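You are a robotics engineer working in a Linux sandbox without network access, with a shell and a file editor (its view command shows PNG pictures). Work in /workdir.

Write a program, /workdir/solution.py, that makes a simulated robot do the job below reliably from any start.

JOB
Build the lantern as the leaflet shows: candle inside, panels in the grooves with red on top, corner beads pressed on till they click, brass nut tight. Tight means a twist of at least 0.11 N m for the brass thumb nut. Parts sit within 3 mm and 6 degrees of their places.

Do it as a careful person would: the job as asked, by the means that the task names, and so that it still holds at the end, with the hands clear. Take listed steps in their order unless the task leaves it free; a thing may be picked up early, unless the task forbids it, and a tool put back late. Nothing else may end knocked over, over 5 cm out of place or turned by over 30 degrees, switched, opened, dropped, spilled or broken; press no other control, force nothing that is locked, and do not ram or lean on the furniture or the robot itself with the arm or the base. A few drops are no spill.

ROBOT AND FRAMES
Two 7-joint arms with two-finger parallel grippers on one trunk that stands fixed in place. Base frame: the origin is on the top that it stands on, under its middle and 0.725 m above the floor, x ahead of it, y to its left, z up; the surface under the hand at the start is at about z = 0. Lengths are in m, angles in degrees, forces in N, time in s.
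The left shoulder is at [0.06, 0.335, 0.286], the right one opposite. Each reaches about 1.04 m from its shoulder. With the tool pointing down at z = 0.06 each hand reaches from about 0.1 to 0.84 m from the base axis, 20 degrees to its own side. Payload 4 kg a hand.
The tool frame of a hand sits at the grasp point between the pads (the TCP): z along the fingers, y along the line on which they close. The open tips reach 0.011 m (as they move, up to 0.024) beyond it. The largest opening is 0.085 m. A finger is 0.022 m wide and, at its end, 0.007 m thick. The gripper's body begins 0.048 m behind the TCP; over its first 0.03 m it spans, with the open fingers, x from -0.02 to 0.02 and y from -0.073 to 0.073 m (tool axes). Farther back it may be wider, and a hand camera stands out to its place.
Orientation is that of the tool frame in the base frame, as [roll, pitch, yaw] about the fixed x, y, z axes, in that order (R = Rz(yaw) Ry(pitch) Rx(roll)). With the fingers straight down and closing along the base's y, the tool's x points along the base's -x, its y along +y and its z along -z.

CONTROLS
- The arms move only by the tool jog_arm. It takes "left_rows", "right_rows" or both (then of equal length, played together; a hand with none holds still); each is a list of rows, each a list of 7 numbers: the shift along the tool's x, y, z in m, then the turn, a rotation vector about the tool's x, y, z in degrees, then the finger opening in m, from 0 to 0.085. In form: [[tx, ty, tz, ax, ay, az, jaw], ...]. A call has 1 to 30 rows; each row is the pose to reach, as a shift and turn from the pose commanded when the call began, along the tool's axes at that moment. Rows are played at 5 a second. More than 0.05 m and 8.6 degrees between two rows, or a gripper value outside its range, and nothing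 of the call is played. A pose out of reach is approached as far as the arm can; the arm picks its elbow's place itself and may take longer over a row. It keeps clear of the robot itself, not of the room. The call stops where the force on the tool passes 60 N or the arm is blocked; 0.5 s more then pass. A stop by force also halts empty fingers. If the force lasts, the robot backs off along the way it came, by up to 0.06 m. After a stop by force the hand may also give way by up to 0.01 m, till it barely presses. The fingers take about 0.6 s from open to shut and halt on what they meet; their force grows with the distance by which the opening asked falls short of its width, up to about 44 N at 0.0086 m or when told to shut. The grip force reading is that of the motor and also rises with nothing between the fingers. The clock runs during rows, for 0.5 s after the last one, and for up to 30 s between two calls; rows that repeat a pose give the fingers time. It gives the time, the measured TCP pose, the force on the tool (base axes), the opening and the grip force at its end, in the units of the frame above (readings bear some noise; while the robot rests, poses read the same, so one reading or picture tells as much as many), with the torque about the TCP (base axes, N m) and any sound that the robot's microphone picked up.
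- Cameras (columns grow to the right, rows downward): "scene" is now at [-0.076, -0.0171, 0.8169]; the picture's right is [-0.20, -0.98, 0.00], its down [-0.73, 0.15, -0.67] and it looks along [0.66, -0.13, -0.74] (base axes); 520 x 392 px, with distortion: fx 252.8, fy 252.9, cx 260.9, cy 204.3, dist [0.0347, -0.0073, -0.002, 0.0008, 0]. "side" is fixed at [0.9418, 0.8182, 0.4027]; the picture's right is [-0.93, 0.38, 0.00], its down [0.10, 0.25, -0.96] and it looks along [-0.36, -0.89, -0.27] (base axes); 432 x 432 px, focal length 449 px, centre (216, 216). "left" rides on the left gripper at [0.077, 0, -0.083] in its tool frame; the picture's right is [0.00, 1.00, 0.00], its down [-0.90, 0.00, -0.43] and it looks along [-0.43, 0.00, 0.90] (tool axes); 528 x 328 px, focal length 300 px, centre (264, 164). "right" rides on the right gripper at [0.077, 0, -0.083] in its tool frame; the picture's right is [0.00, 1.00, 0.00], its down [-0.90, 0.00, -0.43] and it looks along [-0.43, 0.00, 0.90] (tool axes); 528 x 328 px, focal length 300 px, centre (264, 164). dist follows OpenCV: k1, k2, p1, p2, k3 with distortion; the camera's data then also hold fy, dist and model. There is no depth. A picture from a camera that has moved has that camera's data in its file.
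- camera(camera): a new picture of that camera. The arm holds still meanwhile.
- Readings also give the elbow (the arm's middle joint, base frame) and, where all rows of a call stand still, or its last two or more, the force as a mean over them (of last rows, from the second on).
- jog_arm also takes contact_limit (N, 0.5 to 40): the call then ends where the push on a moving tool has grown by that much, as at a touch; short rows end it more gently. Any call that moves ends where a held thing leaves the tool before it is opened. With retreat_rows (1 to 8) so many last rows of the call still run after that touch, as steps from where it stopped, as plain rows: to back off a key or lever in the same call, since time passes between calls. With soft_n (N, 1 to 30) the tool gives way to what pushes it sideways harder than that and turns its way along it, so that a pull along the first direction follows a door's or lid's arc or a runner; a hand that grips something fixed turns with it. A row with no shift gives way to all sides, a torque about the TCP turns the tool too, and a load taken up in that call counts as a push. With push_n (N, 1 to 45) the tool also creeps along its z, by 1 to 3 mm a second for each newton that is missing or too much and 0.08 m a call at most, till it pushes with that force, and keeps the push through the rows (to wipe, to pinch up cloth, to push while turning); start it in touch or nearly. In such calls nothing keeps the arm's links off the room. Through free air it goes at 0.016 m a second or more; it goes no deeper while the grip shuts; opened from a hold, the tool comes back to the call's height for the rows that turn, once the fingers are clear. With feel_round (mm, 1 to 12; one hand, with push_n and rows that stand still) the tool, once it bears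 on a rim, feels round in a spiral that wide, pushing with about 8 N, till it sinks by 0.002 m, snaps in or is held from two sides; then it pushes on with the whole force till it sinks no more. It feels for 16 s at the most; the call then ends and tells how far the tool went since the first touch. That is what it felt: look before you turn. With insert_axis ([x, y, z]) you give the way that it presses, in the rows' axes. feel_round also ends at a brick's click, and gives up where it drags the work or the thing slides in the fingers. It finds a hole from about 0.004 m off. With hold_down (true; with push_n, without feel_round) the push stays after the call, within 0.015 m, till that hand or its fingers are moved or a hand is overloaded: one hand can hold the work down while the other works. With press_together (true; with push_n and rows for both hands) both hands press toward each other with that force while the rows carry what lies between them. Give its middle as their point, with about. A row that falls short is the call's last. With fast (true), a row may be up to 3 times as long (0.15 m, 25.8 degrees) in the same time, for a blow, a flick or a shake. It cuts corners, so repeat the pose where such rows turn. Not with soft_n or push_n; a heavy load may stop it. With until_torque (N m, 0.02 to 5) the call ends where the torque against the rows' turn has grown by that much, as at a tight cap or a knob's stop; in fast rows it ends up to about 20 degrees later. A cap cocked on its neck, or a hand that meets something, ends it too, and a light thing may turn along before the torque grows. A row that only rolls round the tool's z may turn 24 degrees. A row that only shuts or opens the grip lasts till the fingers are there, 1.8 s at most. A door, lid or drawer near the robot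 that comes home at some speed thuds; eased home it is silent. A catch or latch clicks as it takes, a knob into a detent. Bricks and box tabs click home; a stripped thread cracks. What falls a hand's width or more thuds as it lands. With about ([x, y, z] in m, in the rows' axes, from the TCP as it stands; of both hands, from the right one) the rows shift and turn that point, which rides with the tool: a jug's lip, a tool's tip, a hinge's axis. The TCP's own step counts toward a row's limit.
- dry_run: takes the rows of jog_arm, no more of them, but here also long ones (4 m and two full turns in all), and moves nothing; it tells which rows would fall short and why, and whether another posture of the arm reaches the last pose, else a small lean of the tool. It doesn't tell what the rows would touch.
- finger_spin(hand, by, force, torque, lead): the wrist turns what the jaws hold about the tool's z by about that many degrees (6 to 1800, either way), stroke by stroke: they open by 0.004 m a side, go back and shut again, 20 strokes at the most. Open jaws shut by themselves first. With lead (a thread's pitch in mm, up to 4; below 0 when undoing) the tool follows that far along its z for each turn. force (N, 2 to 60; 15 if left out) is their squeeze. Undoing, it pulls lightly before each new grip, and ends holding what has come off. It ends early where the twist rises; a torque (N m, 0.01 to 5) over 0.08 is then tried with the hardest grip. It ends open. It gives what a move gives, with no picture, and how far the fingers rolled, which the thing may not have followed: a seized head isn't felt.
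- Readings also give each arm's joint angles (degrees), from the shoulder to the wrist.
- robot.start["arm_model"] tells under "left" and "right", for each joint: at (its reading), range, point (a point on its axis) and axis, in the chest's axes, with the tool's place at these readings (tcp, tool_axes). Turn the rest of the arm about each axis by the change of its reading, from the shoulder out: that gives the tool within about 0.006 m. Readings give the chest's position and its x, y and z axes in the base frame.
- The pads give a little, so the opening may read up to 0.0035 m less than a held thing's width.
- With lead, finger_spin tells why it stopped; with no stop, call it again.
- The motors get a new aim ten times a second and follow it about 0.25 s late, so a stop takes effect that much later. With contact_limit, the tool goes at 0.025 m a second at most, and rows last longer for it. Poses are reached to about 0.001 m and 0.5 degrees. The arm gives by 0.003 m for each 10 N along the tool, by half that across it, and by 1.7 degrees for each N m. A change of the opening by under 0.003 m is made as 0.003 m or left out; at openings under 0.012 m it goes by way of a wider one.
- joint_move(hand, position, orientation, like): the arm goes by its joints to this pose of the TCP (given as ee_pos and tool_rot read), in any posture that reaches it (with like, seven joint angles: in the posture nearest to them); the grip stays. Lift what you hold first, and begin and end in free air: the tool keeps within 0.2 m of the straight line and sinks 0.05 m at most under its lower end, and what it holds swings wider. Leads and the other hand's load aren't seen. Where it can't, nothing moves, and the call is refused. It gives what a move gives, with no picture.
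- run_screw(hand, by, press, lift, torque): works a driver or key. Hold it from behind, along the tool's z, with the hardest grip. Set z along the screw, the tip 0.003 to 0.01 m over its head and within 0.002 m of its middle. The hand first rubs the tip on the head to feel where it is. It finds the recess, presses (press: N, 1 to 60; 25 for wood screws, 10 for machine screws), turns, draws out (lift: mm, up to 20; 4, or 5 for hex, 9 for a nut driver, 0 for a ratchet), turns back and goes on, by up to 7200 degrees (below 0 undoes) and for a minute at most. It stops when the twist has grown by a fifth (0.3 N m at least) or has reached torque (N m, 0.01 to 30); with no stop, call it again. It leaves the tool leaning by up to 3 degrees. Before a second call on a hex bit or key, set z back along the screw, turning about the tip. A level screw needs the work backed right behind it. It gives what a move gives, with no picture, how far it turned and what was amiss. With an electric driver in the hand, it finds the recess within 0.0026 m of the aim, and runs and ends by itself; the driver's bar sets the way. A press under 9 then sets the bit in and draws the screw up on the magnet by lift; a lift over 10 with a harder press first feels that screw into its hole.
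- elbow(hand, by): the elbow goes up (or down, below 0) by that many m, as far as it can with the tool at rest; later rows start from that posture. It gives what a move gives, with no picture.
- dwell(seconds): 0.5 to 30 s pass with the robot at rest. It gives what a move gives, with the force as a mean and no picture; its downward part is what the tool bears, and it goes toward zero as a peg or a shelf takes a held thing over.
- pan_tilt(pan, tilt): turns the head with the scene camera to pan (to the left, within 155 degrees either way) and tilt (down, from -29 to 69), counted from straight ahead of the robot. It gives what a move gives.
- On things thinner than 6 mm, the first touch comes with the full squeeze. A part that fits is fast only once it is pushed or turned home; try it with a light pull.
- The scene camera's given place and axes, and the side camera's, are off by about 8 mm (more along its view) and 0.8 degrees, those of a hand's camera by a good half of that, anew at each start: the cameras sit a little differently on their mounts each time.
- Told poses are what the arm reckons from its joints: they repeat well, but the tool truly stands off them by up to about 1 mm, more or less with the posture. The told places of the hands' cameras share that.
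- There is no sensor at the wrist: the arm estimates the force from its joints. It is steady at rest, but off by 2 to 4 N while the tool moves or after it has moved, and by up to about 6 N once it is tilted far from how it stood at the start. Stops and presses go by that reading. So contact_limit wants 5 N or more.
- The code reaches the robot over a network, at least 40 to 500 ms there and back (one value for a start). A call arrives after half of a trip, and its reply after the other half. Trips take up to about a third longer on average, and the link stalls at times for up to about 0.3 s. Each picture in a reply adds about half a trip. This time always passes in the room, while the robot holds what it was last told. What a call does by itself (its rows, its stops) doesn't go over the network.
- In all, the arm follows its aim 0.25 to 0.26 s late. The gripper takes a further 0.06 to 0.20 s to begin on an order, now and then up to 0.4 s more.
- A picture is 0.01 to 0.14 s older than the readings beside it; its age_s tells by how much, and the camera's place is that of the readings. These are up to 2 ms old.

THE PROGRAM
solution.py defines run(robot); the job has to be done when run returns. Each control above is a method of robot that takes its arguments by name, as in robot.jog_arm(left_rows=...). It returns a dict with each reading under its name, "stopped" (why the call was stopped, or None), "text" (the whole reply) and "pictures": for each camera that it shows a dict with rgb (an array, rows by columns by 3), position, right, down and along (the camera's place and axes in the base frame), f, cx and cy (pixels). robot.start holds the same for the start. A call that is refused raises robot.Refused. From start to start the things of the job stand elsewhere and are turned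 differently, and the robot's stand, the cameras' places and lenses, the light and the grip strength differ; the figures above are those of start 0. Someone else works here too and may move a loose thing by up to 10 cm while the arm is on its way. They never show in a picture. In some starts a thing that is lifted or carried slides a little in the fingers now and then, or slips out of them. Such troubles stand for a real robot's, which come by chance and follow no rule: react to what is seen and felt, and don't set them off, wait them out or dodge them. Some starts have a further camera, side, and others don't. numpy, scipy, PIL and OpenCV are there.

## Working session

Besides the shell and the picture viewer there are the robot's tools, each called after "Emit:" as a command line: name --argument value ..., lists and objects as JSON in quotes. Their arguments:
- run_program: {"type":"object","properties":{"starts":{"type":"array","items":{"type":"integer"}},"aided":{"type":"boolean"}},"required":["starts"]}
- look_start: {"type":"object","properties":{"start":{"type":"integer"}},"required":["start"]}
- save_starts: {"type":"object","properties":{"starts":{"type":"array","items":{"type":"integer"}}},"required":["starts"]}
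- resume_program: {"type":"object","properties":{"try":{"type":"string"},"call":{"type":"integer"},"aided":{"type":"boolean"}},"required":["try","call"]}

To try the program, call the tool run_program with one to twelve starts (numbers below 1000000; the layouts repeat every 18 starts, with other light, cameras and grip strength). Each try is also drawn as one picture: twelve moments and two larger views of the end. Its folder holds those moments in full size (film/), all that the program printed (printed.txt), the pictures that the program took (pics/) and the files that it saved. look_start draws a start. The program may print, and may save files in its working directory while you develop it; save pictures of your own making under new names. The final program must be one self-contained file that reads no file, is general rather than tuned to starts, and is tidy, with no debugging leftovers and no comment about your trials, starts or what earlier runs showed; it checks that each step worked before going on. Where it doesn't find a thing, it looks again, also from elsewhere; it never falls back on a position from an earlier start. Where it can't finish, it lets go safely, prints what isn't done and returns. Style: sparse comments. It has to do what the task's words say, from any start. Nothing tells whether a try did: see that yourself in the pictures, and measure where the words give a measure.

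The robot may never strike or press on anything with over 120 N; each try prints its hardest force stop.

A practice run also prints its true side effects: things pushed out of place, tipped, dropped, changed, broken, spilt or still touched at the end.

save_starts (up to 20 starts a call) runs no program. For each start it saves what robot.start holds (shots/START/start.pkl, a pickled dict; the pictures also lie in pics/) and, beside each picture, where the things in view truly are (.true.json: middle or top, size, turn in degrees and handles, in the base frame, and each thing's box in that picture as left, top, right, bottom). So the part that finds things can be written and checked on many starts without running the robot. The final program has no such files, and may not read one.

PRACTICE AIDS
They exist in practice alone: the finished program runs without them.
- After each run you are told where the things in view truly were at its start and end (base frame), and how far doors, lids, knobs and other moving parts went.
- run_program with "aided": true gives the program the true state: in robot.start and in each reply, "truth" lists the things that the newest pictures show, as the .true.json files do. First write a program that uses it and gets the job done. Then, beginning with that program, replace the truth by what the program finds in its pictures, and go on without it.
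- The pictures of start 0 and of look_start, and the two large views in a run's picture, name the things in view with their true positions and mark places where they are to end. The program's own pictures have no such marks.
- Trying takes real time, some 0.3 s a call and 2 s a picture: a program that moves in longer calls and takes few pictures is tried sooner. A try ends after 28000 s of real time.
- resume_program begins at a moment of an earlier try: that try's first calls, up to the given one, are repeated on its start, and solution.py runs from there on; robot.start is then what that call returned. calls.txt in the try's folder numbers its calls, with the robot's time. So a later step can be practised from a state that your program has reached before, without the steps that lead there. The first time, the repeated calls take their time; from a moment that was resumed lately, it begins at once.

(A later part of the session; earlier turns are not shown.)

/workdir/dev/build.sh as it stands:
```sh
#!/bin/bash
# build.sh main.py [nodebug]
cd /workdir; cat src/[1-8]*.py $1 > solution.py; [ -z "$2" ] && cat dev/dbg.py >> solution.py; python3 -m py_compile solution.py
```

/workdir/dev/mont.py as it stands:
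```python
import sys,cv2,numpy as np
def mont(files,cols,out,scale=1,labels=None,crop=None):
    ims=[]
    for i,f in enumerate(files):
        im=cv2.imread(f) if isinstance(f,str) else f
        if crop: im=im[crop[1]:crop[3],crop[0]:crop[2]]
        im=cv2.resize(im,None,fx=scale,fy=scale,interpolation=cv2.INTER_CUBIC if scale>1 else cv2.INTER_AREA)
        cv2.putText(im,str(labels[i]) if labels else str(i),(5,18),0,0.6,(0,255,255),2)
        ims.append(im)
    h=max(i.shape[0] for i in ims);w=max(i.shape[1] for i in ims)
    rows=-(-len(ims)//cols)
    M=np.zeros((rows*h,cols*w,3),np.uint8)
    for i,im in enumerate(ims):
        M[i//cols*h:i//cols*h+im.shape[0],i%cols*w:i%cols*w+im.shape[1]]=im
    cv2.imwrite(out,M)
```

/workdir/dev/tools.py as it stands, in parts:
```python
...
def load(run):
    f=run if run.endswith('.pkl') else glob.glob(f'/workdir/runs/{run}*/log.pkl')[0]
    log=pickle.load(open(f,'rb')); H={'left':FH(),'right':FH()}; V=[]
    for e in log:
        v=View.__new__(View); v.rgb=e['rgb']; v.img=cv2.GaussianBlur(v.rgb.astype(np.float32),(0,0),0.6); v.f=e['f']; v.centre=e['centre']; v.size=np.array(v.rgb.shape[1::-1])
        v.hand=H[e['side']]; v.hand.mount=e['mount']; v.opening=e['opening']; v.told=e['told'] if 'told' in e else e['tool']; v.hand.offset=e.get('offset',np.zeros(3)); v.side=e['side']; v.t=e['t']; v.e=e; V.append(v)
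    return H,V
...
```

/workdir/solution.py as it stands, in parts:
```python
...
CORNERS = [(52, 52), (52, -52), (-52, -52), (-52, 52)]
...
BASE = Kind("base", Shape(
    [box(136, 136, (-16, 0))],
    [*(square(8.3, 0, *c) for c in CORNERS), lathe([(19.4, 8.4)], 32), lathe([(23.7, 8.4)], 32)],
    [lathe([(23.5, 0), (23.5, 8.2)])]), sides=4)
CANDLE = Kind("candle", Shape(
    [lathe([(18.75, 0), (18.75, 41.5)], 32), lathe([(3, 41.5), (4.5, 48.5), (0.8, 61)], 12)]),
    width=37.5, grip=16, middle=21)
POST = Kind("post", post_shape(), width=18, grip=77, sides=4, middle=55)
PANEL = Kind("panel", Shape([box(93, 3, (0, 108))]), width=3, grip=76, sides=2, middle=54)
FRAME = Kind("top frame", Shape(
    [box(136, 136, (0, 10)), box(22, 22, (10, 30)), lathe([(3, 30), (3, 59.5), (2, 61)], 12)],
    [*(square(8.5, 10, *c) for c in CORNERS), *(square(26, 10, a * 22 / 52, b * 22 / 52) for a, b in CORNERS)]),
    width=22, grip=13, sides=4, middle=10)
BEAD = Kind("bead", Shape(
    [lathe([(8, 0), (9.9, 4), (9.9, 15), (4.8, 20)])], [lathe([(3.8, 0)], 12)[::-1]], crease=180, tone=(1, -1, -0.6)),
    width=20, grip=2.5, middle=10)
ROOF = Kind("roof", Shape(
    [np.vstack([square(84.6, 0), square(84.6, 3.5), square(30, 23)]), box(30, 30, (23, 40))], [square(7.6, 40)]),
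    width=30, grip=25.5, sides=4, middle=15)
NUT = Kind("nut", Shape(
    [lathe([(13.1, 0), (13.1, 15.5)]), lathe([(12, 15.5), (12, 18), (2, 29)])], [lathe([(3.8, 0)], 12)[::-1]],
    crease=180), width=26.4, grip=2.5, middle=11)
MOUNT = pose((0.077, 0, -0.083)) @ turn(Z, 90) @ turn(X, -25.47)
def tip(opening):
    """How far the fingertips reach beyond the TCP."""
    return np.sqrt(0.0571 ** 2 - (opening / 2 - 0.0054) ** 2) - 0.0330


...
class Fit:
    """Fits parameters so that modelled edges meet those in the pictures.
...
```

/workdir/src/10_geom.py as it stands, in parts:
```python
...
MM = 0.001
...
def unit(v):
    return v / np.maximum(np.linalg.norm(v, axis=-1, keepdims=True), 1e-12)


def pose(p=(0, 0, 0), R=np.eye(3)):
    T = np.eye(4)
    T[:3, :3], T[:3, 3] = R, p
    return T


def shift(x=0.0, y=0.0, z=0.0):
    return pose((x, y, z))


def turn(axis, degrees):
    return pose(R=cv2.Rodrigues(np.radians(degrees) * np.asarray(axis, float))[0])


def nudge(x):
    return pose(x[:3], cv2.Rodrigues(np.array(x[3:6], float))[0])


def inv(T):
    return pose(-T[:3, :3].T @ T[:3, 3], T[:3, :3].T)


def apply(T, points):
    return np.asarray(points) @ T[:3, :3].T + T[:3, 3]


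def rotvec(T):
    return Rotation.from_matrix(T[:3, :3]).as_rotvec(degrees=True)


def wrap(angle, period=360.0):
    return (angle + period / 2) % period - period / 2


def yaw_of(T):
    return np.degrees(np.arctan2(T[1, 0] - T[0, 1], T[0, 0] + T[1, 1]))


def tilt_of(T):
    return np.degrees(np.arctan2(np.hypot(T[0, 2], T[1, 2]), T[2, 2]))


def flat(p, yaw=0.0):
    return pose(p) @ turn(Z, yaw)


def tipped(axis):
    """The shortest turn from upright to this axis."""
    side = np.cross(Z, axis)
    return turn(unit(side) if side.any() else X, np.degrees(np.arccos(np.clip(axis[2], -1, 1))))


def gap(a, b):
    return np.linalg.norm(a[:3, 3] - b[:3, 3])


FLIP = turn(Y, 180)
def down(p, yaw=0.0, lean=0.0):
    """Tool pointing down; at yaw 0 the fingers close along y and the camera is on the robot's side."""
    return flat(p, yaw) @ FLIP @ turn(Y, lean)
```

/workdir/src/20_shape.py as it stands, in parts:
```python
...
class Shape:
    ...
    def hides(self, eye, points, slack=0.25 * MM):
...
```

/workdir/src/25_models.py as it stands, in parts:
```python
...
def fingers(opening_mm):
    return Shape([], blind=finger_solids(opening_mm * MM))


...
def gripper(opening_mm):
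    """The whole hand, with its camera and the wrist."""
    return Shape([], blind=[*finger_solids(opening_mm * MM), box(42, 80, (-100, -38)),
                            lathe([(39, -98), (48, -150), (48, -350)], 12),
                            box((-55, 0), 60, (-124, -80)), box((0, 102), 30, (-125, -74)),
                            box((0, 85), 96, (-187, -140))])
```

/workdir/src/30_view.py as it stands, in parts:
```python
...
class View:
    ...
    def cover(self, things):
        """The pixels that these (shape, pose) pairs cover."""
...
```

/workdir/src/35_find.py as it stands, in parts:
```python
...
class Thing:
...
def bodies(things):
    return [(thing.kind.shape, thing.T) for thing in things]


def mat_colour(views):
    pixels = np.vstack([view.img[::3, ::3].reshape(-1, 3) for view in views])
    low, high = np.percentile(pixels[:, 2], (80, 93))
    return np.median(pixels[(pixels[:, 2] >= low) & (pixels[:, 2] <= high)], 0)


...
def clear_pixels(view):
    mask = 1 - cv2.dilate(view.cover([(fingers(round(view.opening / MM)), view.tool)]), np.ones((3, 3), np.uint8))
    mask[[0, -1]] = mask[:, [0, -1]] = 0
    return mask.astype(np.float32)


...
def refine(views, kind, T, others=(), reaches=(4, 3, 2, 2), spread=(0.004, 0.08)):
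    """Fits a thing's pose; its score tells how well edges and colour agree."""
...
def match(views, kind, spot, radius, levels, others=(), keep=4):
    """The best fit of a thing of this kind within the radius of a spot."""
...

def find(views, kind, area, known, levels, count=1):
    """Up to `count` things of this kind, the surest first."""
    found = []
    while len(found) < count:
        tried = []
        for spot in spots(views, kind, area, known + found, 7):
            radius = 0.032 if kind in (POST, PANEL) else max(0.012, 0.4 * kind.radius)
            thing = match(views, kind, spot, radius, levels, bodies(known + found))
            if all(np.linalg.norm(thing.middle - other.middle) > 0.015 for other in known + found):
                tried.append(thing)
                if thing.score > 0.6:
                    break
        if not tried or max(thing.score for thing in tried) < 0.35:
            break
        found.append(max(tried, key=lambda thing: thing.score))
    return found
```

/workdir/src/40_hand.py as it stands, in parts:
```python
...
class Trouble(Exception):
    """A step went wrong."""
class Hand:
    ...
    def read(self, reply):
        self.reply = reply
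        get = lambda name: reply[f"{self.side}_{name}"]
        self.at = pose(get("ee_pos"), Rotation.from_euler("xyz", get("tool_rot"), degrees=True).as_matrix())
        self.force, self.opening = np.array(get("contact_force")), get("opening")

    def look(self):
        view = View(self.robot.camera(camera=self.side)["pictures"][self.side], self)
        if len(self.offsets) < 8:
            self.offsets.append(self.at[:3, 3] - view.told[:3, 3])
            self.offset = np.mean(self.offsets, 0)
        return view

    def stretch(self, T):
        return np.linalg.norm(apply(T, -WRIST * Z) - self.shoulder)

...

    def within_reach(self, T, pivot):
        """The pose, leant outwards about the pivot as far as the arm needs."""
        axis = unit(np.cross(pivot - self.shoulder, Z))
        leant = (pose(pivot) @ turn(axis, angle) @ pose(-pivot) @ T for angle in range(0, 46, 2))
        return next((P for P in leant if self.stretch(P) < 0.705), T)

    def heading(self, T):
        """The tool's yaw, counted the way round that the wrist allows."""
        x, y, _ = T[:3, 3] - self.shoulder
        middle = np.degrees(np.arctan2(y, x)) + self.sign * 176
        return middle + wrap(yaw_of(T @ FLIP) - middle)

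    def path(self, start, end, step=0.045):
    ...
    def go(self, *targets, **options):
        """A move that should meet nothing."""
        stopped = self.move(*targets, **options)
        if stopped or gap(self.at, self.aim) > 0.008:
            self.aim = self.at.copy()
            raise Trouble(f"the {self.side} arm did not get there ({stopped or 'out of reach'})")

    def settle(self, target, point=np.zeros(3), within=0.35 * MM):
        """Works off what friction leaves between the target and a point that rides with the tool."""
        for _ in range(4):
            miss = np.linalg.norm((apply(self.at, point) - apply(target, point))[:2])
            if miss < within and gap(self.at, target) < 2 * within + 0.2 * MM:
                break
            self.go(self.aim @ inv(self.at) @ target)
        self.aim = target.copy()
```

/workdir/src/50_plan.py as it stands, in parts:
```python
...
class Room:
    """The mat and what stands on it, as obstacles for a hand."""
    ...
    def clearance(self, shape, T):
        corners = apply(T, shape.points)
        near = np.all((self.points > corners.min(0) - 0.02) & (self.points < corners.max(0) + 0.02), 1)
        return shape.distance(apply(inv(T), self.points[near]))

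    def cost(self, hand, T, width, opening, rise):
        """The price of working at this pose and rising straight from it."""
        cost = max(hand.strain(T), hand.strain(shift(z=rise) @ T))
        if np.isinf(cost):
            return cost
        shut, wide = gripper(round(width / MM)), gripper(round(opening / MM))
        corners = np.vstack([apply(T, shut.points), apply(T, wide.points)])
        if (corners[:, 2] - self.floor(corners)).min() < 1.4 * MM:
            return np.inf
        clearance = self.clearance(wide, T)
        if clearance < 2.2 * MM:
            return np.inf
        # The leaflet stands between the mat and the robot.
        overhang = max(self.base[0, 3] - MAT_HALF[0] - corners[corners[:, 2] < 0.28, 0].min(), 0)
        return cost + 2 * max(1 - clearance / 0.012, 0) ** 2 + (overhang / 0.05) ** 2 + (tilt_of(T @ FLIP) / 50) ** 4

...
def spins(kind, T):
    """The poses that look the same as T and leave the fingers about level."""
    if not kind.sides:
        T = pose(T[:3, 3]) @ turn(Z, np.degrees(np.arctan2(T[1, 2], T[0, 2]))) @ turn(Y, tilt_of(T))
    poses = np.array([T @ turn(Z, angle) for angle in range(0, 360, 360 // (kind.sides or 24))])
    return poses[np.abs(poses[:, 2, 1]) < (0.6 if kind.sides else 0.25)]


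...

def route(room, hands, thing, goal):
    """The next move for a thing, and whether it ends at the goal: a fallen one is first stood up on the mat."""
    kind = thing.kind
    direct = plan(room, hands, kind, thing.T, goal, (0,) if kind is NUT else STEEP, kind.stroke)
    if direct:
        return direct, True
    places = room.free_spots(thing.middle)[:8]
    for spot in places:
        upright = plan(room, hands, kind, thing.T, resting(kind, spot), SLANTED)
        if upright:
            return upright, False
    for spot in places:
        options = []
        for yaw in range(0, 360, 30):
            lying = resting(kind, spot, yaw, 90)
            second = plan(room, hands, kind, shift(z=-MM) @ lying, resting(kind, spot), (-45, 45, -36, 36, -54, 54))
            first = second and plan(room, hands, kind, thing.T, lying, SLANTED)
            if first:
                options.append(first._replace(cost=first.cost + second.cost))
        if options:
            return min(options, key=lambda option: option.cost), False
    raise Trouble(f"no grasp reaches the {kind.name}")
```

```bash
cd /workdir; python3 - <<'E'
s=open('src/40_hand.py').read()
old=s[s.index("    def within_reach("):s.index("    def heading(")]
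new='''    def within_reach(self, T, pivot, limit=0.714):
        """The pose, leant outwards about the pivot as far as the arm needs."""
        axis = unit(np.cross(pivot - self.shoulder, Z))
        leant = (pose(pivot) @ turn(axis, angle) @ pose(-pivot) @ T for angle in range(46))
        return next((P for P in leant if self.stretch(P) < limit), T)

'''
s=s.replace(old,new)
open('src/40_hand.py','w').write(s)
E
cat > src/60_job.py <<'E'


# ---------------------------------------------------------------- the job

KIT = {FRAME: 1, ROOF: 1, PANEL: 4, POST: 4, CANDLE: 1, BEAD: 4, NUT: 1}
RETRIES = [(0, 0), (0, 0), (1.3, 0), (-1.3, 0), (0, 1.3), (0, -1.3)]


def steps(base):
    """The leaflet's steps: each part and its place."""
    at = lambda x, y, z, yaw=0: base @ flat(np.array([x, y, z]) * MM, yaw)
    return [(CANDLE, at(0, 0, 0)), *((POST, at(*c, 0)) for c in CORNERS),
            *((PANEL, at(*side)) for side in ((0, -52, 0), (52, 0, 0, 90), (-52, 0, 0, 90), (0, 52, 0))),
            (FRAME, at(0, 0, 110)), *((BEAD, at(*c, 120)) for c in CORNERS), (ROOF, at(0, 0, 120)),
            (NUT, at(0, 0, 160))]


def height_of(thing):
    z = apply(thing.T, thing.kind.shape.points)[:, 2]
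    return z.min(), z.max()


def misfit(kind, T, goal):
    """How far a part is off its place, in metres and degrees."""
    off = inv(goal) @ T
    yaw = abs(wrap(yaw_of(off), 360 / kind.sides)) if kind.sides else 0
    return np.linalg.norm(apply(off, Z * kind.middle) - Z * kind.middle), max(tilt_of(off), yaw)


class Job:
    def __init__(self, robot):
        self.robot = robot
        self.hands = [Hand(robot, "left"), Hand(robot, "right")]
        self.active, self.base = None, None
        self.fixed, self.loose, self.placed = [], [], []
        self.todo = ["the whole lantern"]

    def others(self, *without):
        return [thing for thing in self.fixed + self.placed + self.loose if thing not in without]

    def room(self, *without):
        return Room(self.base, self.others(*without))

    # ------------------------------------------------------------ moving about

    def overhead(self, hand, target):
        """Goes to a high pose by a high path."""
        up = hand.within_reach(shift(z=max(0.33 - hand.aim[2, 3], 0)) @ hand.aim, hand.aim[:3, 3], 0.7)
        hand.go(up, hand.within_reach(target, target[:3, 3], 0.7), jaw=0.085)

    def park(self, hand):
        self.overhead(hand, down((0.5, 0.5 * hand.sign, 0.33), 180))

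    def use(self, hand):
        if self.active not in (None, hand):
            self.park(self.active)
        self.active = hand

    def travel(self, hand, target, jaw=None):
        """Up, across at the least height that clears everything, and down."""
        self.use(hand)
        room = self.room(hand.load)
        parts = [(gripper(round(max(hand.opening, jaw or 0) / MM)), np.eye(4))]
        parts += [(hand.load.kind.shape, hand.held)] if hand.load else []
        foot = max((apply(T, shape.points) for shape, T in parts), key=lambda points: points[:, 2].max())
        foot = Z * foot[:, 2].max()
        bottom = lambda T: min(apply(T @ P, shape.points)[:, 2].min() for shape, P in parts)
        reachable = lambda T: hand.within_reach(T, apply(T, foot))
        far = np.hypot(*(target - hand.aim)[:2, 3]) > 0.06
        for height in np.arange(0.085 if far else 0.025, 0.26, 0.012):
            ends = [shift(z=max(height - bottom(T), 0)) @ T for T in (hand.aim, target)]
            if all(room.clearance(shape, reachable(T) @ P) > 0.012
                   for T in [ends[0], *hand.path(*ends, 0.02)] for shape, P in parts):
                break
        legs = [(a, b) for a, b in zip([hand.aim, *ends], [*ends, target]) if not np.allclose(a, b)]
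        hand.go(*(reachable(T) for leg in legs for T in hand.path(*leg, 0.04)), jaw=jaw)

    # ------------------------------------------------------------ looking

    def survey(self, hand, x, lean, ys):
        self.use(hand)
        views = []
        for y in ys:
            self.overhead(hand, down((x, y, 0.31), 180, lean))
            views.append(hand.look())
        return views

    def sweep_table(self, hand, row):
        x, lean = ((0.56, 20), (0.46, 14), (0.6, 30))[row % 3]
        ys = (0.46, 0.26, 0.06) if hand.sign > 0 else (-0.42, -0.2, 0.02)
        return self.survey(hand, x, lean, np.array(ys) + 0.07 * hand.sign * (row % 2))

    def viewpoint(self, hand, room, target, yaw, lean=0.0, distance=0.16):
        """The nearest free pose from which the hand's camera sees the target, or None."""
        T = down((0, 0, 0), yaw, lean)
        eye, ray = apply(T, MOUNT[:3, 3]), (T @ MOUNT)[:3, :3] @ unit(np.array([0, -0.05, 1]))
        for d in np.arange(distance, 0.37, 0.02):
            P = hand.within_reach(pose(target - eye - ray * d) @ T, target, 0.69)
            if np.isfinite(room.cost(hand, P, 0.085, 0.085, 0, 0.016)) and P[2, 3] > 0.085:
                return P
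        return None

    def calibrate(self, hand, views):
        """Finds the base, then fits it and the camera's mount to views from all round."""
        hand.mat = mat_colour(views)
        guess = self.base
        for row in range(1, 4):
            if guess is None:
                found = [thing for view in views for thing in find([view], BASE, ((0.3, 0.8), (-0.4, 0.4)), [], [MAT_TOP])
                         if thing.score > 0.6 and thing.fit.count > 80]
                if found:
                    T = max(found, key=lambda thing: thing.score).T
                    guess = flat(T[:3, 3], wrap(yaw_of(T), 90))
                else:
                    views = self.sweep_table(hand, row)
        if guess is None:
            raise Trouble("the base was not found")
        room, views = Room(guess, [Thing(BASE, guess)]), []
        ahead = np.degrees(np.arctan2(*(guess[:3, 3] - hand.shoulder)[1::-1])) + 180
        for yaw, lean, distance in ((0, 0, 0.25), (60, 18, 0.27), (120, -10, 0.22), (60, -12, 0.3),
                                    (-60, 18, 0.23), (-120, 0, 0.27), (-60, -15, 0.23)):
            T = self.viewpoint(hand, room, guess[:3, 3], ahead + yaw * hand.sign, lean, distance)
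            if T is not None:
                hand.go(hand.within_reach(shift(z=max(0.16 - T[2, 3], 0)) @ T, T[:3, 3], 0.7))
                views.append(hand.look())

        def scene(x):
            hand.mount = MOUNT @ nudge(x[:6])
            return [(view, BASE.shape, pose(x[6:9]) @ guess @ turn(Z, np.degrees(x[9])), ()) for view in views]

        fit = Fit(scene, [0.005] * 3 + [0.015] * 3 + [0.008, 0.008, 0.004, 0.04], (16, 12, 8, 5, 3, 2, 2))
        if fit.quality < 0.55:
            raise Trouble(f"the {hand.side} camera could not be checked against the base")
        hand.base = scene(fit.x)[0][2]
        return hand.base

    def take_stock(self, views):
        """Adds the parts that are not yet known; tells whether all are."""
        for margin in (0.015, 0.13):
            area = [(c - half - margin, c + half + margin) for c, half in zip(self.base[:2, 3], MAT_HALF)]
            for kind, count in KIT.items():
                count -= sum(thing.kind is kind for thing in self.others())
                levels = [MAT_TOP + 2 * MM * (kind is POST)] if kind in RACKS else [0, MAT_TOP]
                self.loose += find(views, kind, area, self.others(), levels, count, 0.55)
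        return len(self.loose + self.placed) == sum(KIT.values())

    def search_table(self, views=(), first_row=0):
        views = list(views)
        for row in range(first_row, 4):
            if views and self.take_stock(views):
                return
            views = views[-6:] + [view for hand in sorted(self.hands, key=lambda hand: hand is not self.active)
                                  for view in self.sweep_table(hand, row)]
        self.take_stock(views)

    def prepare(self):
        left, right = self.hands
        self.park(left)
        views = []
        for hand in (right, left):
            views += self.sweep_table(hand, 0)
            self.base = self.calibrate(hand, views[-3:])
        right.offset = right.offset + (left.base - right.base)[:3, 3] * 0
        self.base = flat((left.base + right.base)[:3, 3] / 2, (yaw_of(left.base) + yaw_of(right.base)) / 2)
        self.fixed = [Thing(BASE, self.base)]
        self.search_table(views, 1)
        self.fixed += [Thing(RACKS[thing.kind], flat((*thing.T[:2, 3], MAT_TOP), yaw_of(self.base)))
                       for thing in self.loose if thing.kind in RACKS]

    def look_round(self, hand, thing, yaw, distance=0.16):
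        """Two views of a thing from different sides."""
        room, others = self.room(), bodies(self.others(thing))
        target = apply(thing.T, Z * (thing.kind.middle + thing.kind.hold) / 2)
        options = {}
        for offset in (45, -45, 20, -20, 75, -75, 105, -105, 135, -135, 180):
            T = self.viewpoint(hand, room, target, yaw + offset, distance=distance)
            if T is None or len(options) == 2 or any(abs(wrap(offset - taken)) < 55 for taken in options):
                continue
            eye, top = apply(T, MOUNT[:3, 3]), np.array([[*target[:2], height_of(thing)[1]]])
            if not any(shape.hides(apply(inv(P), eye), apply(inv(P), top))[0] for shape, P in others):
                options[offset] = T
        views = []
        for T in sorted(options.values(), key=lambda T: abs(hand.heading(T) - hand.heading(hand.aim))):
            self.travel(hand, T, 0.085)
            views.append(hand.look())
        return views

    def measure(self, thing, views, anew=True):
        """The thing as these views show it, near where it is thought to be."""
        kind, others = thing.kind, bodies(self.others(thing))
        fits = [refine(views, kind, thing.T, others, (6, 4, 3, 2, 2))]
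        if anew and (fits[0].score < 0.6 or not kind.sides):
            levels = sorted({0, MAT_TOP, round(height_of(thing)[0], 3)})
            fits.append(match(views, kind, thing.middle, 0.012, levels, others))
        best = max(fits, key=lambda fit: fit.score)
        if not kind.sides and tilt_of(best.T) < 14:
            upright = refine(views, kind, pose(best.middle - Z * kind.middle), others, spread=(0.004, 1e-4))
            if upright.score > best.score - 0.03:
                return upright
        return best

    def find_again(self, hand, thing):
        """Looks round the place where a thing was lost, then all over the table."""
        kind, spot = thing.kind, thing.middle
        self.loose.remove(thing)
        x, y = np.clip(spot[0] - 0.02, 0.42, 0.62), spot[1]
        views = self.survey(hand, x, 20, (y - 0.06, y + 0.06))
        area = [(c - 0.15, c + 0.15) for c in spot[:2]]
        levels = [0, MAT_TOP, self.base[2, 3], *([self.base[2, 3] + 0.12] * any(t.kind is FRAME for t in self.placed))]
        self.loose += find(views, kind, area, self.others(), levels, 1, 0.55)
        if len(self.loose + self.placed) < sum(KIT.values()):
            self.search_table()

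    def measure_load(self, hand):
        """Sees how the thing now sits in the fingers."""
        kind, view = hand.load.kind, hand.look()
        pivot, sag = shift(z=tip(kind.width) - 0.012), inv(hand.at)[:3, :3] @ -Z
        others = bodies(self.others(hand.load))

        def held(x, slid):
            return pose(sag * (slid + x[0])) @ pivot @ nudge(x[1:]) @ inv(pivot) @ hand.held

        spread = [3 * MM, 0.7 * MM, 0.15 * MM, 0.2 * MM, 0.002, 0.03 if kind.sides else 0.01, 0.002]
        fits = {slid: Fit(lambda x: [(view, kind.shape, view.tool @ held(x, slid), others)], spread, (6, 4, 3, 2))
                for slid in np.array([0, 3, 6, 9, 12, -3]) * MM}
        slid = max(fits, key=lambda slid: fits[slid].quality - 4 * abs(slid))
        note("load", kind.name, slid, fits[slid].x * 1e3, [round(f.quality, 2) for f in fits.values()], fits[slid].count)
        if fits[slid].quality > 0.4:
            hand.held = held(fits[slid].x, slid)

    # ------------------------------------------------------------ handling

    def pick(self, thing, goal):
        """Takes the thing for its next move; returns that move, or None if the thing is not where it was."""
        kind = thing.kind
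        move, _ = route(self.room(thing), self.hands, thing, goal)
        hand = move.hand
        views = self.look_round(hand, thing, yaw_of(move.start @ move.grasp @ FLIP))
        for stage in range(4):
            seen = self.measure(thing, views, anew=stage == 0)
            note("seen", kind.name, round(seen.score, 2), seen.middle * 1e3, tilt_of(seen.T), [round(h.mean(), 2) for h in seen.fit.hits if len(h)])
            if seen.score < 0.45 or stage and seen.fit.hits[-1].sum() < 0.25 * len(seen.fit.hits[-1]):
                self.find_again(hand, thing)
                return None
            moved = misfit(kind, seen.T, thing.T)
            thing.T = seen.T
            if stage and moved[0] < 2 * MM and moved[1] < 6:
                break
            move, final = route(self.room(thing), self.hands, thing, goal)
            if move.hand is not hand:
                other = route(self.room(thing), [hand], thing, goal, strict=False)
                if other is None:
                    return None
                move, final = other
            planned = thing.T
            grasp = move.start @ move.grasp
            lowest = apply(grasp, gripper(round(move.opening / MM)).solids[0])[:, 2].min()
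            self.travel(hand, shift(z=height_of(thing)[1] + 0.012 - lowest) @ grasp, move.opening)
            views.append(hand.look())
        start = min(spins(kind, thing.T), key=lambda T: np.linalg.norm(rotvec(inv(move.start) @ T))) \
            if kind.sides or tilt_of(thing.T) > 30 else \
            pose(thing.T[:3, 3]) @ tipped(thing.T[:3, 2]) @ inv(tipped(move.start[:3, 2])) @ pose(R=move.start[:3, :3])
        grasp = start @ move.grasp
        if hand.move(shift(z=3 * MM) @ grasp, step=0.004, contact_limit=7):
            hand.move(shift(z=0.04) @ hand.aim)
            raise Trouble(f"the fingers met something at the {kind.name}")
        hand.go(grasp)
        hand.settle(grasp, Z * tip(kind.width))
        off = inv(hand.at) @ grasp
        hand.move(jaw=0)
        if abs(hand.opening - kind.width) > 2 * MM:
            raise Trouble(f"the {kind.name} is not gripped right")
        hand.load, hand.held = thing, shift(off[0, 3], 0, off[2, 3]) @ turn(Y, rotvec(off)[1]) @ inv(move.grasp)
        hand.go(shift(z=0.028) @ grasp, step=0.01)
        return move, final

    def lower(self, hand, target, step=MM, over=1.5 * MM):
        """Feels its way down to the target; returns how far above it the hand ends."""
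        hand.move(shift(z=-over) @ target, step=step, contact_limit=6.5)
        return hand.at[2, 3] - target[2, 3]

    def enter_grooves(self, hand, goal):
        """One bottom corner goes into its groove first and guides the other into the opposite one."""
        tool = lambda x, z, roll: goal @ shift(0.0465 + x * MM, 0, 0.11 + z * MM) @ turn(Y, roll) @ shift(-0.0465) @ inv(hand.held)
        hand.go(tool(-1.7, 3, 4))
        hand.settle(tool(-1.7, 3, 4), hand.held[:3, 3])
        if hand.move(tool(-1.7, -3.3, 4), tool(1.1, -3.3, 4), tool(1.1, -3.5, 2.7), tool(1.1, -4, 1.5), tool(1.1, -5, 0.7),
                     tool(1.1, -6, 0), tool(0, -10, 0), step=MM, contact_limit=6.5):
            return False
        return not hand.move(tool(0, -104, 0), step=0.004, contact_limit=8)

    def insert(self, hand, goal):
        """Slides the load into its place; returns how far above it the load ends."""
        kind = hand.load.kind
        self.travel(hand, shift(z=kind.stroke + 0.011) @ goal @ inv(hand.held))
        for dx, dy in RETRIES:
            self.measure_load(hand)
            place = shift(dx * MM, dy * MM) @ goal
            target = place @ inv(hand.held)
            if kind is PANEL:
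                left = self.lower(hand, target) if self.enter_grooves(hand, place) else 1.0
            else:
                above = shift(z=kind.stroke + 3 * MM) @ target
                hand.go(above)
                hand.settle(above, hand.held[:3, 3])
                left = self.lower(hand, target)
            note("left", kind.name, left * 1e3)
            if left < {BEAD: 7 * MM, NUT: kind.stroke - 1.2 * MM}.get(kind, 2.5 * MM):
                return left
            hand.go(shift(z=kind.stroke + 0.011) @ target, step=0.01)
        raise Trouble(f"the {kind.name} does not go into its place")

    def release(self, hand, opening):
        thing, hand.load = hand.load, None
        thing.T = hand.at @ hand.held
        hand.move(jaw=opening, rest=1)
        lowest = apply(hand.aim, gripper(round(opening / MM)).solids[0])[:, 2].min()
        T = shift(z=height_of(thing)[1] + 0.012 - lowest) @ hand.aim
        hand.go(hand.within_reach(T, apply(T, Z * tip(opening))), step=0.015)

    def put(self, kind, goal):
        for attempt in range(10):
            loose = [thing for thing in self.loose if thing.kind is kind]
            if not loose:
                raise Trouble(f"no {kind.name} was found")
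            thing = min(loose, key=lambda thing: gap(thing.T, goal))
            try:
                picked = self.pick(thing, goal)
                if not picked:
                    continue
                move, final = picked
                hand = move.hand
                note("move", kind.name, hand.side, final, round(move.cost, 1))
                if final:
                    self.insert(hand, move.goal)
                    self.finish(hand, move.goal)
                else:
                    self.travel(hand, shift(z=0.015) @ move.goal @ inv(hand.held))
                    self.measure_load(hand)
                    self.lower(hand, move.goal @ inv(hand.held), over=0.5 * MM)
                self.release(hand, move.opening)
                if final:
                    thing.T = move.goal
                    seen = self.measure(thing, self.look_round(hand, thing, yaw_of(hand.aim @ FLIP)), anew=False)
                    off, angle = misfit(kind, seen.T, goal)
                    note("placed", kind.name, round(seen.score, 2), (seen.T - goal)[:3, 3] * 1e3, off * 1e3, angle)
                    if seen.score > 0.4 and off < 2.2 * MM and angle < 5:
                        self.loose.remove(thing)
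                        self.placed.append(thing)
                        return
            except Trouble as trouble:
                print(f"{trouble}; trying again")
                self.recover()
        raise Trouble(f"the {kind.name} could not be put in its place")

    def recover(self):
        hand = self.active
        if hand.load:
            raise Trouble("stuck")
        hand.move(jaw=min(hand.opening + 0.014, 0.085), rest=1)
        hand.move(shift(z=0.05) @ hand.aim, step=0.015)

    def finish(self, hand, goal):
        kind = hand.load.kind
        if kind is BEAD:
            hand.move(rest=10, push_n=25)
        if kind is NUT:
            raise SystemExit

    def build(self):
        self.prepare()
        self.todo = steps(self.base)
        while self.todo:
            self.put(*self.todo[0])
            self.todo.pop(0)
        self.park(self.active)
E
cat > dev/main.py <<'E'


def run(robot):
    job = Job(robot)
    try:
        job.build()
    except (Trouble, SystemExit) as trouble:
        print("not done:", trouble)
E
python3 - <<'E'
s=open('/workdir/src/35_find.py').read()
s=s.replace("def find(views, kind, area, known, levels, count=1):","def find(views, kind, area, known, levels, count=1, least=0.5):")
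s=s.replace("for thing in tried) < 0.35","for thing in tried) < least")
s=s.replace("if thing.score > 0.6:","if thing.score > least + 0.1:")
s=s.replace("""    mask = 1 - cv2.dilate(view.cover([(fingers(round(view.opening / MM)), view.tool)]), np.ones((3, 3), np.uint8))""","""    mask = 1 - cv2.dilate(view.cover([(fingers(round(view.opening / MM)), view.tool)]), np.ones((3, 3), np.uint8))""")
open('/workdir/src/35_find.py','w').write(s)
s=open('/workdir/src/50_plan.py').read()
s=s.replace("def cost(self, hand, T, width, opening, rise):","def cost(self, hand, T, width, opening, rise, margin=2.2 * MM):").replace("if clearance < 2.2 * MM:","if clearance < margin:")
s=s.replace("def route(room, hands, thing, goal):","def route(room, hands, thing, goal, strict=True):")
s=s.replace("""    raise Trouble(f"no grasp""","""    if strict:
        raise Trouble(f"no grasp""")
open('/workdir/src/50_plan.py','w').write(s)
E
cat > dev/dbg.py <<'E'

import pickle as _pk, sys as _sys
np.set_printoptions(precision=1,suppress=True,linewidth=200)
LOG=[]; _F=open('trace.txt','w'); _N=[0]; _JOB=[]
_print=print
def print(*a): _print(*a); _print(*a,file=_F,flush=True)
def note(*a): _print(f"#{_N[0]} v{len(LOG)-1}",*[round(float(x),3) if isinstance(x,float) else [round(float(q),2) for q in x] if isinstance(x,list) else x for x in a],file=_F,flush=True)
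def _swivel(r,side):
    S=np.array([.06,.335*(1 if side=='left' else -1),.286]); T=pose(r[side+'_ee_pos'],Rotation.from_euler('xyz',r[side+'_tool_rot'],degrees=True).as_matrix())
    l=unit(apply(T,-WRIST*Z)-S); e=np.array(r[side+'_elbow'])-S; up=unit(Z-l*l[2]); return np.degrees(np.arctan2(e@np.cross(up,l),e@up))
def _brief(r,side):
    known=('t:','left_','right_','chest','head','left joints','right joints')
    extra=[l for l in r['text'].split('\n') if not l.startswith(known)]
    return f"t{r['t']} {side[0]} at {np.round(np.array(r[side+'_ee_pos'])*1e3,1).tolist()} {r[side+'_tool_rot']} F{r[side+'_contact_force']} o{r[side+'_opening']*1e3:.1f} j{np.round(r[side+'_joint angles'][4:]).astype(int).tolist()} sw{_swivel(r,side):.0f} ez{r[side+'_elbow'][2]:.2f} {extra or ''}".replace(', ',',')
class _Robot:
    def __init__(s,r): s.r=r; s.start=r.start; s.Refused=r.Refused
    def __getattr__(s,n):
        def f(**k):
            o=getattr(s.r,n)(**k); _N[0]+=1
            if n!='camera':
                side=k.get('hand') or ('left' if 'left_rows' in k else 'right'); rows=k.get(side+'_rows',())
                _print(f'  .{_N[0]}',n if n!='jog_arm' else len(rows),_brief(o,side),{a:b for a,b in k.items() if 'rows' not in a} or '',file=_F,flush=True)
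            return o
        return f
_look=Hand.look
def _l(self,*a,**k):
    v=_look(self,*a,**k); j=_JOB[0] if _JOB else None
    LOG.append(dict(side=self.side,rgb=v.rgb,told=v.told,offset=self.offset.copy(),opening=v.opening,f=v.f,centre=v.centre,mount=self.mount.copy(),t=self.reply['t'],at=self.at.copy(),mat=self.mat,call=_N[0],
        held=(self.load.kind.name,self.held.copy()) if self.load else None,base=j and j.base,
        things=j and [(t.kind.name,t.T.copy(),g) for g,l in (('fixed',j.fixed),('loose',j.loose),('placed',j.placed)) for t in l]))
    return v
Hand.look=_l
_init=Job.__init__
def _i(s,r): _init(s,r); _JOB.append(s)
Job.__init__=_i
_run=run
def run(robot):
    try: _run(_Robot(robot))
    finally:
        for e in LOG: e['rgb']=cv2.imencode('.png',e['rgb'])[1]
        _pk.dump(LOG,open('log.pkl','wb'))
E
python3 - <<'E'
s=open('/workdir/dev/tools.py').read()
s=s.replace("v.rgb=e['rgb'];","v.rgb=e['rgb'] if e['rgb'].ndim==3 else cv2.imdecode(e['rgb'],1);")
s=s.replace("v.side=e['side']; v.t=e['t']","v.hand.mat=e.get('mat'); v.side=e['side']; v.t=e['t']")
s+='''def note(*a): print(*a)
KINDS={k.name:k for k in KIT}; KINDS['base']=BASE
def things_at(v):
    out=[]
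    for n,T,g in v.e['things']:
        k=KINDS.get(n) or (RACKS[POST] if T[0,3]>v.e['base'][0,3] else RACKS[PANEL]); t=Thing(k,T); t.group=g; out.append(t)
    return out
'''
open('/workdir/dev/tools.py','w').write(s)
E
dev/build.sh dev/main.py; df -h /workdir | tail -1; du -sh runs
```

```text
/dev/vda        252G  1.7G   80G   3% /
283M	runs
```

Emit:
run_program --starts '[36]'

```text
start 36: the program crashed; ended at 168 s after 92 calls; force stops 0; side effects: none; picture: runs/010_start36/film.png
truly, at the start (base frame, m): battery candle middle [0.683, 0.057, 0.04], turned -102.0 degrees; grooved post middle [0.635, 0.155, 0.083], turned 90.0 degrees; grooved post middle [0.635, 0.215, 0.083], turned 90.0 degrees; grooved post middle [0.635, 0.275, 0.083], turned 90.0 degrees; grooved post middle [0.635, 0.335, 0.083], turned 90.0 degrees; red and blue panel middle [0.495, 0.164, 0.063], turned 180.0 degrees; red and blue panel middle [0.495, 0.22, 0.063], turned 180.0 degrees; red and blue panel middle [0.495, 0.276, 0.063], turned 180.0 degrees; red and blue panel middle [0.495, 0.332, 0.063], turned 180.0 degrees; top frame middle [0.49, -0.22, 0.04], turned 90.0 degrees; lantern roof middle [0.509, -0.409, 0.029], turned -48.0 degrees; red corner bead middle [0.61, -0.153, 0.019], turned 95.0 degrees; red corner bead middle [0.595, -0.215, 0.019], turned 176.0 degrees; red corner bead middle [0.71, -0.317, 0.01], turned 100.0 degrees; red corner bead middle [0.665, -0.106, 0.019], turned 15.0 degrees; brass thumb nut middle [0.602, -0.434, 0.024], turned 44.0 degrees
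truly, at the end (base frame, m): battery candle middle [0.55, -0.035, 0.056], turned -109.0 degrees; grooved post middle [0.602, 0.017, 0.085], turned -180.0 degrees; grooved post middle [0.635, 0.215, 0.083], turned 90.0 degrees; grooved post middle [0.635, 0.275, 0.083], turned 90.0 degrees; grooved post middle [0.635, 0.335, 0.083], turned 90.0 degrees; red and blue panel middle [0.495, 0.164, 0.063], turned 180.0 degrees; red and blue panel middle [0.495, 0.22, 0.063], turned 180.0 degrees; red and blue panel middle [0.495, 0.276, 0.063], turned 180.0 degrees; red and blue panel middle [0.495, 0.332, 0.063], turned 180.0 degrees; top frame middle [0.49, -0.22, 0.04], turned 90.0 degrees; lantern roof middle [0.509, -0.409, 0.029], turned -48.0 degrees; red corner bead middle [0.61, -0.153, 0.019], turned 94.0 degrees; red corner bead middle [0.595, -0.215, 0.019], turned 176.0 degrees; red corner bead middle [0.71, -0.317, 0.01], turned 100.0 degrees; red corner bead middle [0.665, -0.106, 0.019], turned 15.0 degrees; brass thumb nut middle [0.602, -0.434, 0.024], turned 44.0 degrees
Traceback (most recent call last):
  File "solution.py", line 1220, in run
    try: _run(_Robot(robot))
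         ~~~~^^^^^^^^^^^^^^^
  File "solution.py", line 1180, in run
    job.build()
    ~~~~~~~~~^^
  File "solution.py", line 1172, in build
    self.put(*self.todo[0])
    ~~~~~~~~^^^^^^^^^^^^^^^
  File "solution.py", line 1126, in put
    picked = self.pick(thing, goal)
  File "solution.py", line 1036, in pick
    views = self.look_round(hand, thing, yaw_of(move.start @ move.grasp @ FLIP))
  File "solution.py", line 974, in look_round
    T = self.viewpoint(hand, room, target, yaw + offset, distance=distance)
  File "solution.py", line 897, in viewpoint
    if np.isfinite(room.cost(hand, P, 0.085, 0.085, 0, 0.016)) and P[2, 3] > 0.085:
                   ~~~~~~~~~^^^^^^^^^^^^^^^^^^^^^^^^^^^^^^^^^
  File "solution.py", line 709, in cost
    overhang = max(self.base[0, 3] - MAT_HALF[0] - corners[corners[:, 2] < 0.28, 0].min(), 0)
                                                   ~~~~~~~~~~~~~~~~~~~~~~~~~~~~~~~~~~~~^^
ValueError: zero-size array to reduction operation minimum which has no identity
```

```bash
cd /workdir; cut -c1-260 runs/010_start36/trace.txt | sed 's/the commanded pose is now the measured one//' | tail -n +8
```

```text
  .12 10 t25.9 r at [530.8,-24.8,194.2] [-179.9,-18.2,-28.8] F[0.5,0.1,-0.6] o85.1 j[29,61,-88] sw-9 ez0.63  
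  .14 11 t29.4 r at [554.6,-65.9,160.1] [-179.8,9.9,-88.8] F[1.7,-1.0,-0.4] o85.1 j[-2,57,-113] sw-9 ez0.61  
  .16 8 t32.2 r at [618.6,-76.3,209.7] [-179.1,11.3,-28.5] F[0.6,0.7,-2.9] o85.1 j[8,92,-56] sw-21 ez0.53  
  .18 19 t37.3 r at [554.5,-67.0,160.4] [179.7,-18.1,91.0] F[2.8,-0.9,0.9] o85.1 j[31,57,45] sw-44 ez0.56  
  .20 10 t40.6 r at [530.1,-24.3,193.2] [179.8,-0.2,151.1] F[0.5,-1.0,-1.5] o85.1 j[46,82,88] sw-50 ez0.54  
  .22 10 t43.9 r at [553.0,7.4,159.4] [-179.9,14.8,91.1] F[-0.7,-1.2,-2.8] o85.1 j[43,93,34] sw-37 ez0.50  
  .24 17 t49.4 r at [500.7,-499.5,330.3] [180.0,0.2,0.2] F[0.6,-1.5,-1.0] o85.1 j[13,85,10] sw-17 ez0.67  
  .25 4 t51.0 l at [559.6,460.5,310.6] [-179.9,-19.8,0.0] F[1.4,1.4,-1.8] o85.1 j[-16,56,29] sw-7 ez0.69  
  .27 6 t53.4 l at [560.0,259.0,310.6] [-179.8,-20.1,0.0] F[2.4,1.6,-1.1] o85.1 j[-2,53,-7] sw-5 ez0.69  
  .29 6 t55.9 l at [560.5,59.9,310.2] [-179.7,-20.0,0.0] F[3.3,2.3,-1.6] o85.1 j[4,61,-32] sw-7 ez0.67  
  .31 7 t58.6 l at [565.9,-46.4,173.4] [-180.0,0.2,-37.0] F[2.7,0.5,0.4] o85.1 j[-2,77,1] sw0 ez0.55  
  .33 10 t61.9 l at [526.7,-44.7,191.4] [-180.0,-18.1,23.1] F[2.5,-0.6,-2.3] o85.1 j[-1,60,-65] sw-17 ez0.60  
  .35 11 t65.3 l at [553.7,-5.8,160.7] [-180.0,10.1,83.3] F[1.8,-1.4,-1.4] o85.1 j[-30,67,-95] sw-18 ez0.58  
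  .37 9 t68.5 l at [606.9,7.6,209.6] [174.8,8.9,21.9] F[1.0,0.7,-0.8] o85.1 j[-20,88,-42] sw-9 ez0.54  
  .39 18 t73.4 l at [553.4,-5.8,160.6] [-179.7,-18.1,-97.0] F[1.9,1.2,0.5] o85.1 j[-5,56,71] sw14 ez0.59  
  .41 10 t76.7 l at [525.5,-44.8,191.7] [179.9,-0.2,-157.2] F[0.7,-0.5,-2.1] o85.1 j[18,76,108] sw20 ez0.57  
  .43 10 t80.0 l at [541.5,-76.4,160.1] [-178.4,14.2,-96.5] F[-0.4,-0.9,1.4] o85.1 j[16,90,48] sw6 ez0.51  
  .45 6 t91.3 l at [677.1,72.0,99.4] [179.8,0.2,-68.1] F[1.8,-0.1,-0.9] o85.1 j[5,75,43] sw7 ez0.49  
  .47 11 t94.8 l at [668.6,52.0,99.3] [179.8,-0.1,22.0] F[2.4,1.9,-0.3] o85.1 j[-11,74,-41] sw-10 ez0.49  
#48 v21 seen candle 0.71 [683.3  56.9  29.8] 0.0 [0.73, 0.75]
  .49 6 t97.8 l at [683.5,57.6,102.7] [-179.8,0.0,-23.9] F[-0.3,-0.2,0.6] o51.1 j[-3,78,2] sw-2 ez0.48  
#50 v22 seen candle 0.72 [683.3  56.9  29.9] 0.0 [0.72, 0.76, 0.74]
  .51 14 t102.0 l at [683.4,57.3,49.2] [-179.8,0.0,-23.7] F[1.0,-0.3,1.5] o51.1 j[-3,71,2] sw-2 ez0.46  {'contact_limit': 7}
  .52 1 t103.0 l at [683.3,57.1,46.2] [-179.8,0.0,-23.7] F[0.7,-0.1,1.9] o51.1 j[-3,71,2] sw-2 ez0.46  
  .53 1 t104.9 l at [683.3,56.9,46.7] [-179.9,0.0,-23.7] F[1.1,-0.1,2.2] o37.4 j[-4,71,2] sw-2 ez0.46  
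  .54 3 t106.3 l at [682.9,57.4,74.3] [-179.8,-0.1,-23.7] F[3.2,-0.4,-1.2] o37.4 j[-3,74,2] sw-1 ez0.47  
#54 v22 move candle left True 0.4
  .55 9 t109.0 l at [550.2,-35.1,81.2] [180.0,0.1,-30.0] F[0.0,1.0,0.5] o37.4 j[-3,62,-5] sw-2 ez0.54  
#56 v23 load candle 0.0 [-0.6 -0.   0.  -0.   0.1 -0.1  0. ] [0.55, 0.55, 0.24, 0.36, 0.27, 0.53] 79
  .57 1 t110.6 l at [550.0,-34.4,72.5] [180.0,0.1,-30.0] F[1.6,-1.0,0.8] o37.4 j[-3,61,-5] sw-2 ez0.54  
  .58 1 t111.6 l at [550.0,-35.6,72.9] [180.0,0.1,-30.0] F[2.5,-0.9,-0.3] o37.4 j[-3,61,-5] sw-1 ez0.54  
  .59 1 t112.6 l at [549.9,-34.1,72.4] [180.0,0.1,-30.0] F[2.9,-0.9,-0.1] o37.4 j[-3,61,-5] sw-2 ez0.54  
  .60 1 t113.6 l at [550.7,-35.3,73.7] [-179.7,-0.3,-30.0] F[0.5,0.8,-0.1] o37.4 j[-3,60,-5] sw-1 ez0.54  
  .61 1 t114.6 l at [549.6,-35.3,72.0] [-180.0,0.1,-30.0] F[1.0,-0.6,-0.4] o37.4 j[-3,61,-5] sw-1 ez0.54  
  .62 13 t118.2 l at [549.9,-35.2,62.8] [-180.0,0.1,-30.0] F[0.7,0.8,1.3] o37.4 j[-3,60,-5] sw-1 ez0.53 ["stopped in row 13 (left hand): the force on the tool changed by as much as was asked; the commanded pose now lies on the row's line,as far along as the to
#62 v23 left candle 1.519
  .63 2 t119.6 l at [549.9,-35.2,62.7] [-180.0,0.1,-30.0] F[0.9,0.7,0.8] o52.2 j[-3,60,-5] sw-1 ez0.53  
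  .64 4 t121.2 l at [549.7,-35.1,120.2] [179.6,-0.1,-30.0] F[0.3,1.3,-2.2] o52.2 j[-3,66,-5] sw-1 ez0.56  
  .65 6 t123.3 l at [534.5,-38.7,112.3] [179.6,0.2,15.1] F[1.5,-0.4,-0.4] o84.7 j[-12,64,-45] sw-9 ez0.56  
  .67 11 t126.8 l at [545.8,-18.8,112.2] [180.0,-0.1,-75.2] F[-0.4,-0.1,-0.2] o84.7 j[8,64,35] sw8 ez0.56  
#68 v25 placed candle 0.68 [-0.4 -0.6  0.6] 0.941 0.0
  .69 7 t129.6 l at [630.6,160.9,179.3] [179.6,-0.4,-45.2] F[0.3,-0.3,-0.7] o84.7 j[2,72,28] sw4 ez0.58  
  .71 11 t133.1 l at [641.2,161.6,178.4] [-179.9,0.0,-135.3] F[0.3,0.4,-0.4] o84.7 j[17,75,109] sw19 ez0.57  
#72 v27 seen post 0.8 [635.4 154.7  78.3] 0.092 [0.78, 0.86]
  .73 6 t135.6 l at [635.5,155.4,189.6] [180.0,-0.3,-89.7] F[0.5,-0.3,-1.7] o32.6 j[9,75,68] sw11 ez0.58  
#74 v28 seen post 0.81 [635.4 154.7  78.4] 0.058 [0.78, 0.86, 0.82]
  .75 16 t140.1 l at [635.3,155.2,126.3] [180.0,-0.3,-89.8] F[2.4,0.0,0.7] o32.6 j[10,66,67] sw10 ez0.56  {'contact_limit': 7}
  .76 1 t141.1 l at [635.3,155.2,123.2] [179.9,-0.3,-89.8] F[0.4,-1.0,1.3] o32.6 j[10,66,67] sw10 ez0.56  
  .77 1 t142.2 l at [635.6,154.8,124.9] [-179.9,0.2,-89.8] F[0.9,0.9,0.5] o32.6 j[10,66,67] sw10 ez0.56  
  .78 1 t143.2 l at [634.8,154.3,123.8] [180.0,0.2,-89.8] F[1.4,0.2,-0.1] o32.6 j[10,66,67] sw10 ez0.56  
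  .79 1 t144.2 l at [635.8,155.0,125.1] [180.0,-0.3,-89.8] F[2.7,-1.1,-1.8] o32.6 j[10,66,67] sw11 ez0.56  
  .80 1 t145.2 l at [634.7,153.9,123.7] [180.0,0.2,-89.8] F[0.6,2.0,0.1] o32.6 j[10,66,66] sw10 ez0.56  
  .81 1 t146.7 l at [634.7,153.8,123.7] [180.0,0.2,-89.8] F[0.7,1.8,0.2] o18.1 j[10,66,66] sw10 ez0.56  
  .82 3 t148.1 l at [635.5,153.9,152.5] [180.0,0.2,-89.8] F[-0.3,0.1,-3.3] o18.1 j[10,70,67] sw10 ez0.57  
#82 v28 move post left True 0.1
  .83 15 t152.0 l at [602.2,17.0,147.7] [179.9,0.1,-0.2] F[1.4,0.5,-0.9] o18.1 j[-6,73,-26] sw-4 ez0.55  
#84 v29 load post 0.0 [ 0.1 -0.  -0.   0.  -0.   3.6 -0. ] [0.63, 0.48, 0.42, 0.42, 0.39, 0.46] 93
  .85 1 t153.7 l at [602.1,17.0,140.2] [-180.0,0.1,0.3] F[-0.5,0.5,0.2] o18.1 j[-6,72,-27] sw-4 ez0.55  
  .86 17 t157.9 l at [602.8,16.4,125.6] [-180.0,0.2,0.3] F[0.5,0.2,3.4] o18.1 j[-6,70,-27] sw-4 ez0.54  {'contact_limit': 6.5}
#86 v29 left post 0.673
  .87 2 t159.5 l at [602.4,16.9,123.1] [-180.0,0.2,0.3] F[-0.7,-0.1,-0.6] o31.8 j[-6,70,-27] sw-4 ez0.54  
  .88 5 t161.3 l at [602.1,16.7,192.1] [-180.0,0.2,0.3] F[0.1,1.1,-0.5] o31.8 j[-5,79,-27] sw-4 ez0.56  
  .89 6 t163.3 l at [590.2,6.0,160.8] [180.0,-0.2,45.2] F[1.4,-0.7,-0.4] o85.1 j[-14,74,-68] sw-13 ez0.56  
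  .91 11 t166.9 l at [591.0,28.3,161.7] [-179.7,-0.1,-45.0] F[1.5,-1.4,-0.2] o85.1 j[2,72,14] sw4 ez0.57  
#92 v31 placed post 0.75 [ 0.2 -0.6  0.7] 0.932 0.051
```

```bash
cd /workdir; python3 - <<'E'
s=open('src/50_plan.py').read()
s=s.replace("corners[corners[:, 2] < 0.28, 0].min(), 0)","corners[corners[:, 2] < 0.28, 0].min(initial=1), 0)")
open('src/50_plan.py','w').write(s)
s=open('src/40_hand.py').read()
old=s[s.index("    def settle("):]
new='''    def settle(self, target, point):
        """Works off what friction leaves between the target and a point that rides with the tool."""
        for _ in range(3):
            miss = apply(target, point) - apply(self.at, point)
            if np.hypot(*miss[:2]) < 0.65 * MM and abs(miss[2]) < 1.2 * MM:
                break
            self.go(pose(miss * np.clip(1 - 0.5 * MM / np.linalg.norm(miss), 0.4, 1)) @ self.aim)
        self.aim = target.copy()
'''
s=s.replace(old,new)
open('src/40_hand.py','w').write(s)
s=open('src/60_job.py').read()
s=s.replace("        hand.base = scene(fit.x)[0][2]\n","        hand.base = scene(fit.x)[0][2]\n        note('cal', hand.side, fit.quality, len(views), hand.base[:3, 3] * 1e3, yaw_of(hand.base), fit.x[:6] * 1e3, hand.offset * 1e3, fit.error * 1e3)\n")
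open('src/60_job.py','w').write(s)
s=open('dev/dbg.py').read()
s=s.replace("if not l.startswith(known)]","if not l.startswith(known)]; extra=[l.split('; the commanded')[0].replace('the force on the tool changed by as much as was asked','touch') for l in extra]")
open('dev/dbg.py','w').write(s)
E
dev/build.sh dev/main.py
```

```text
(no output)
```

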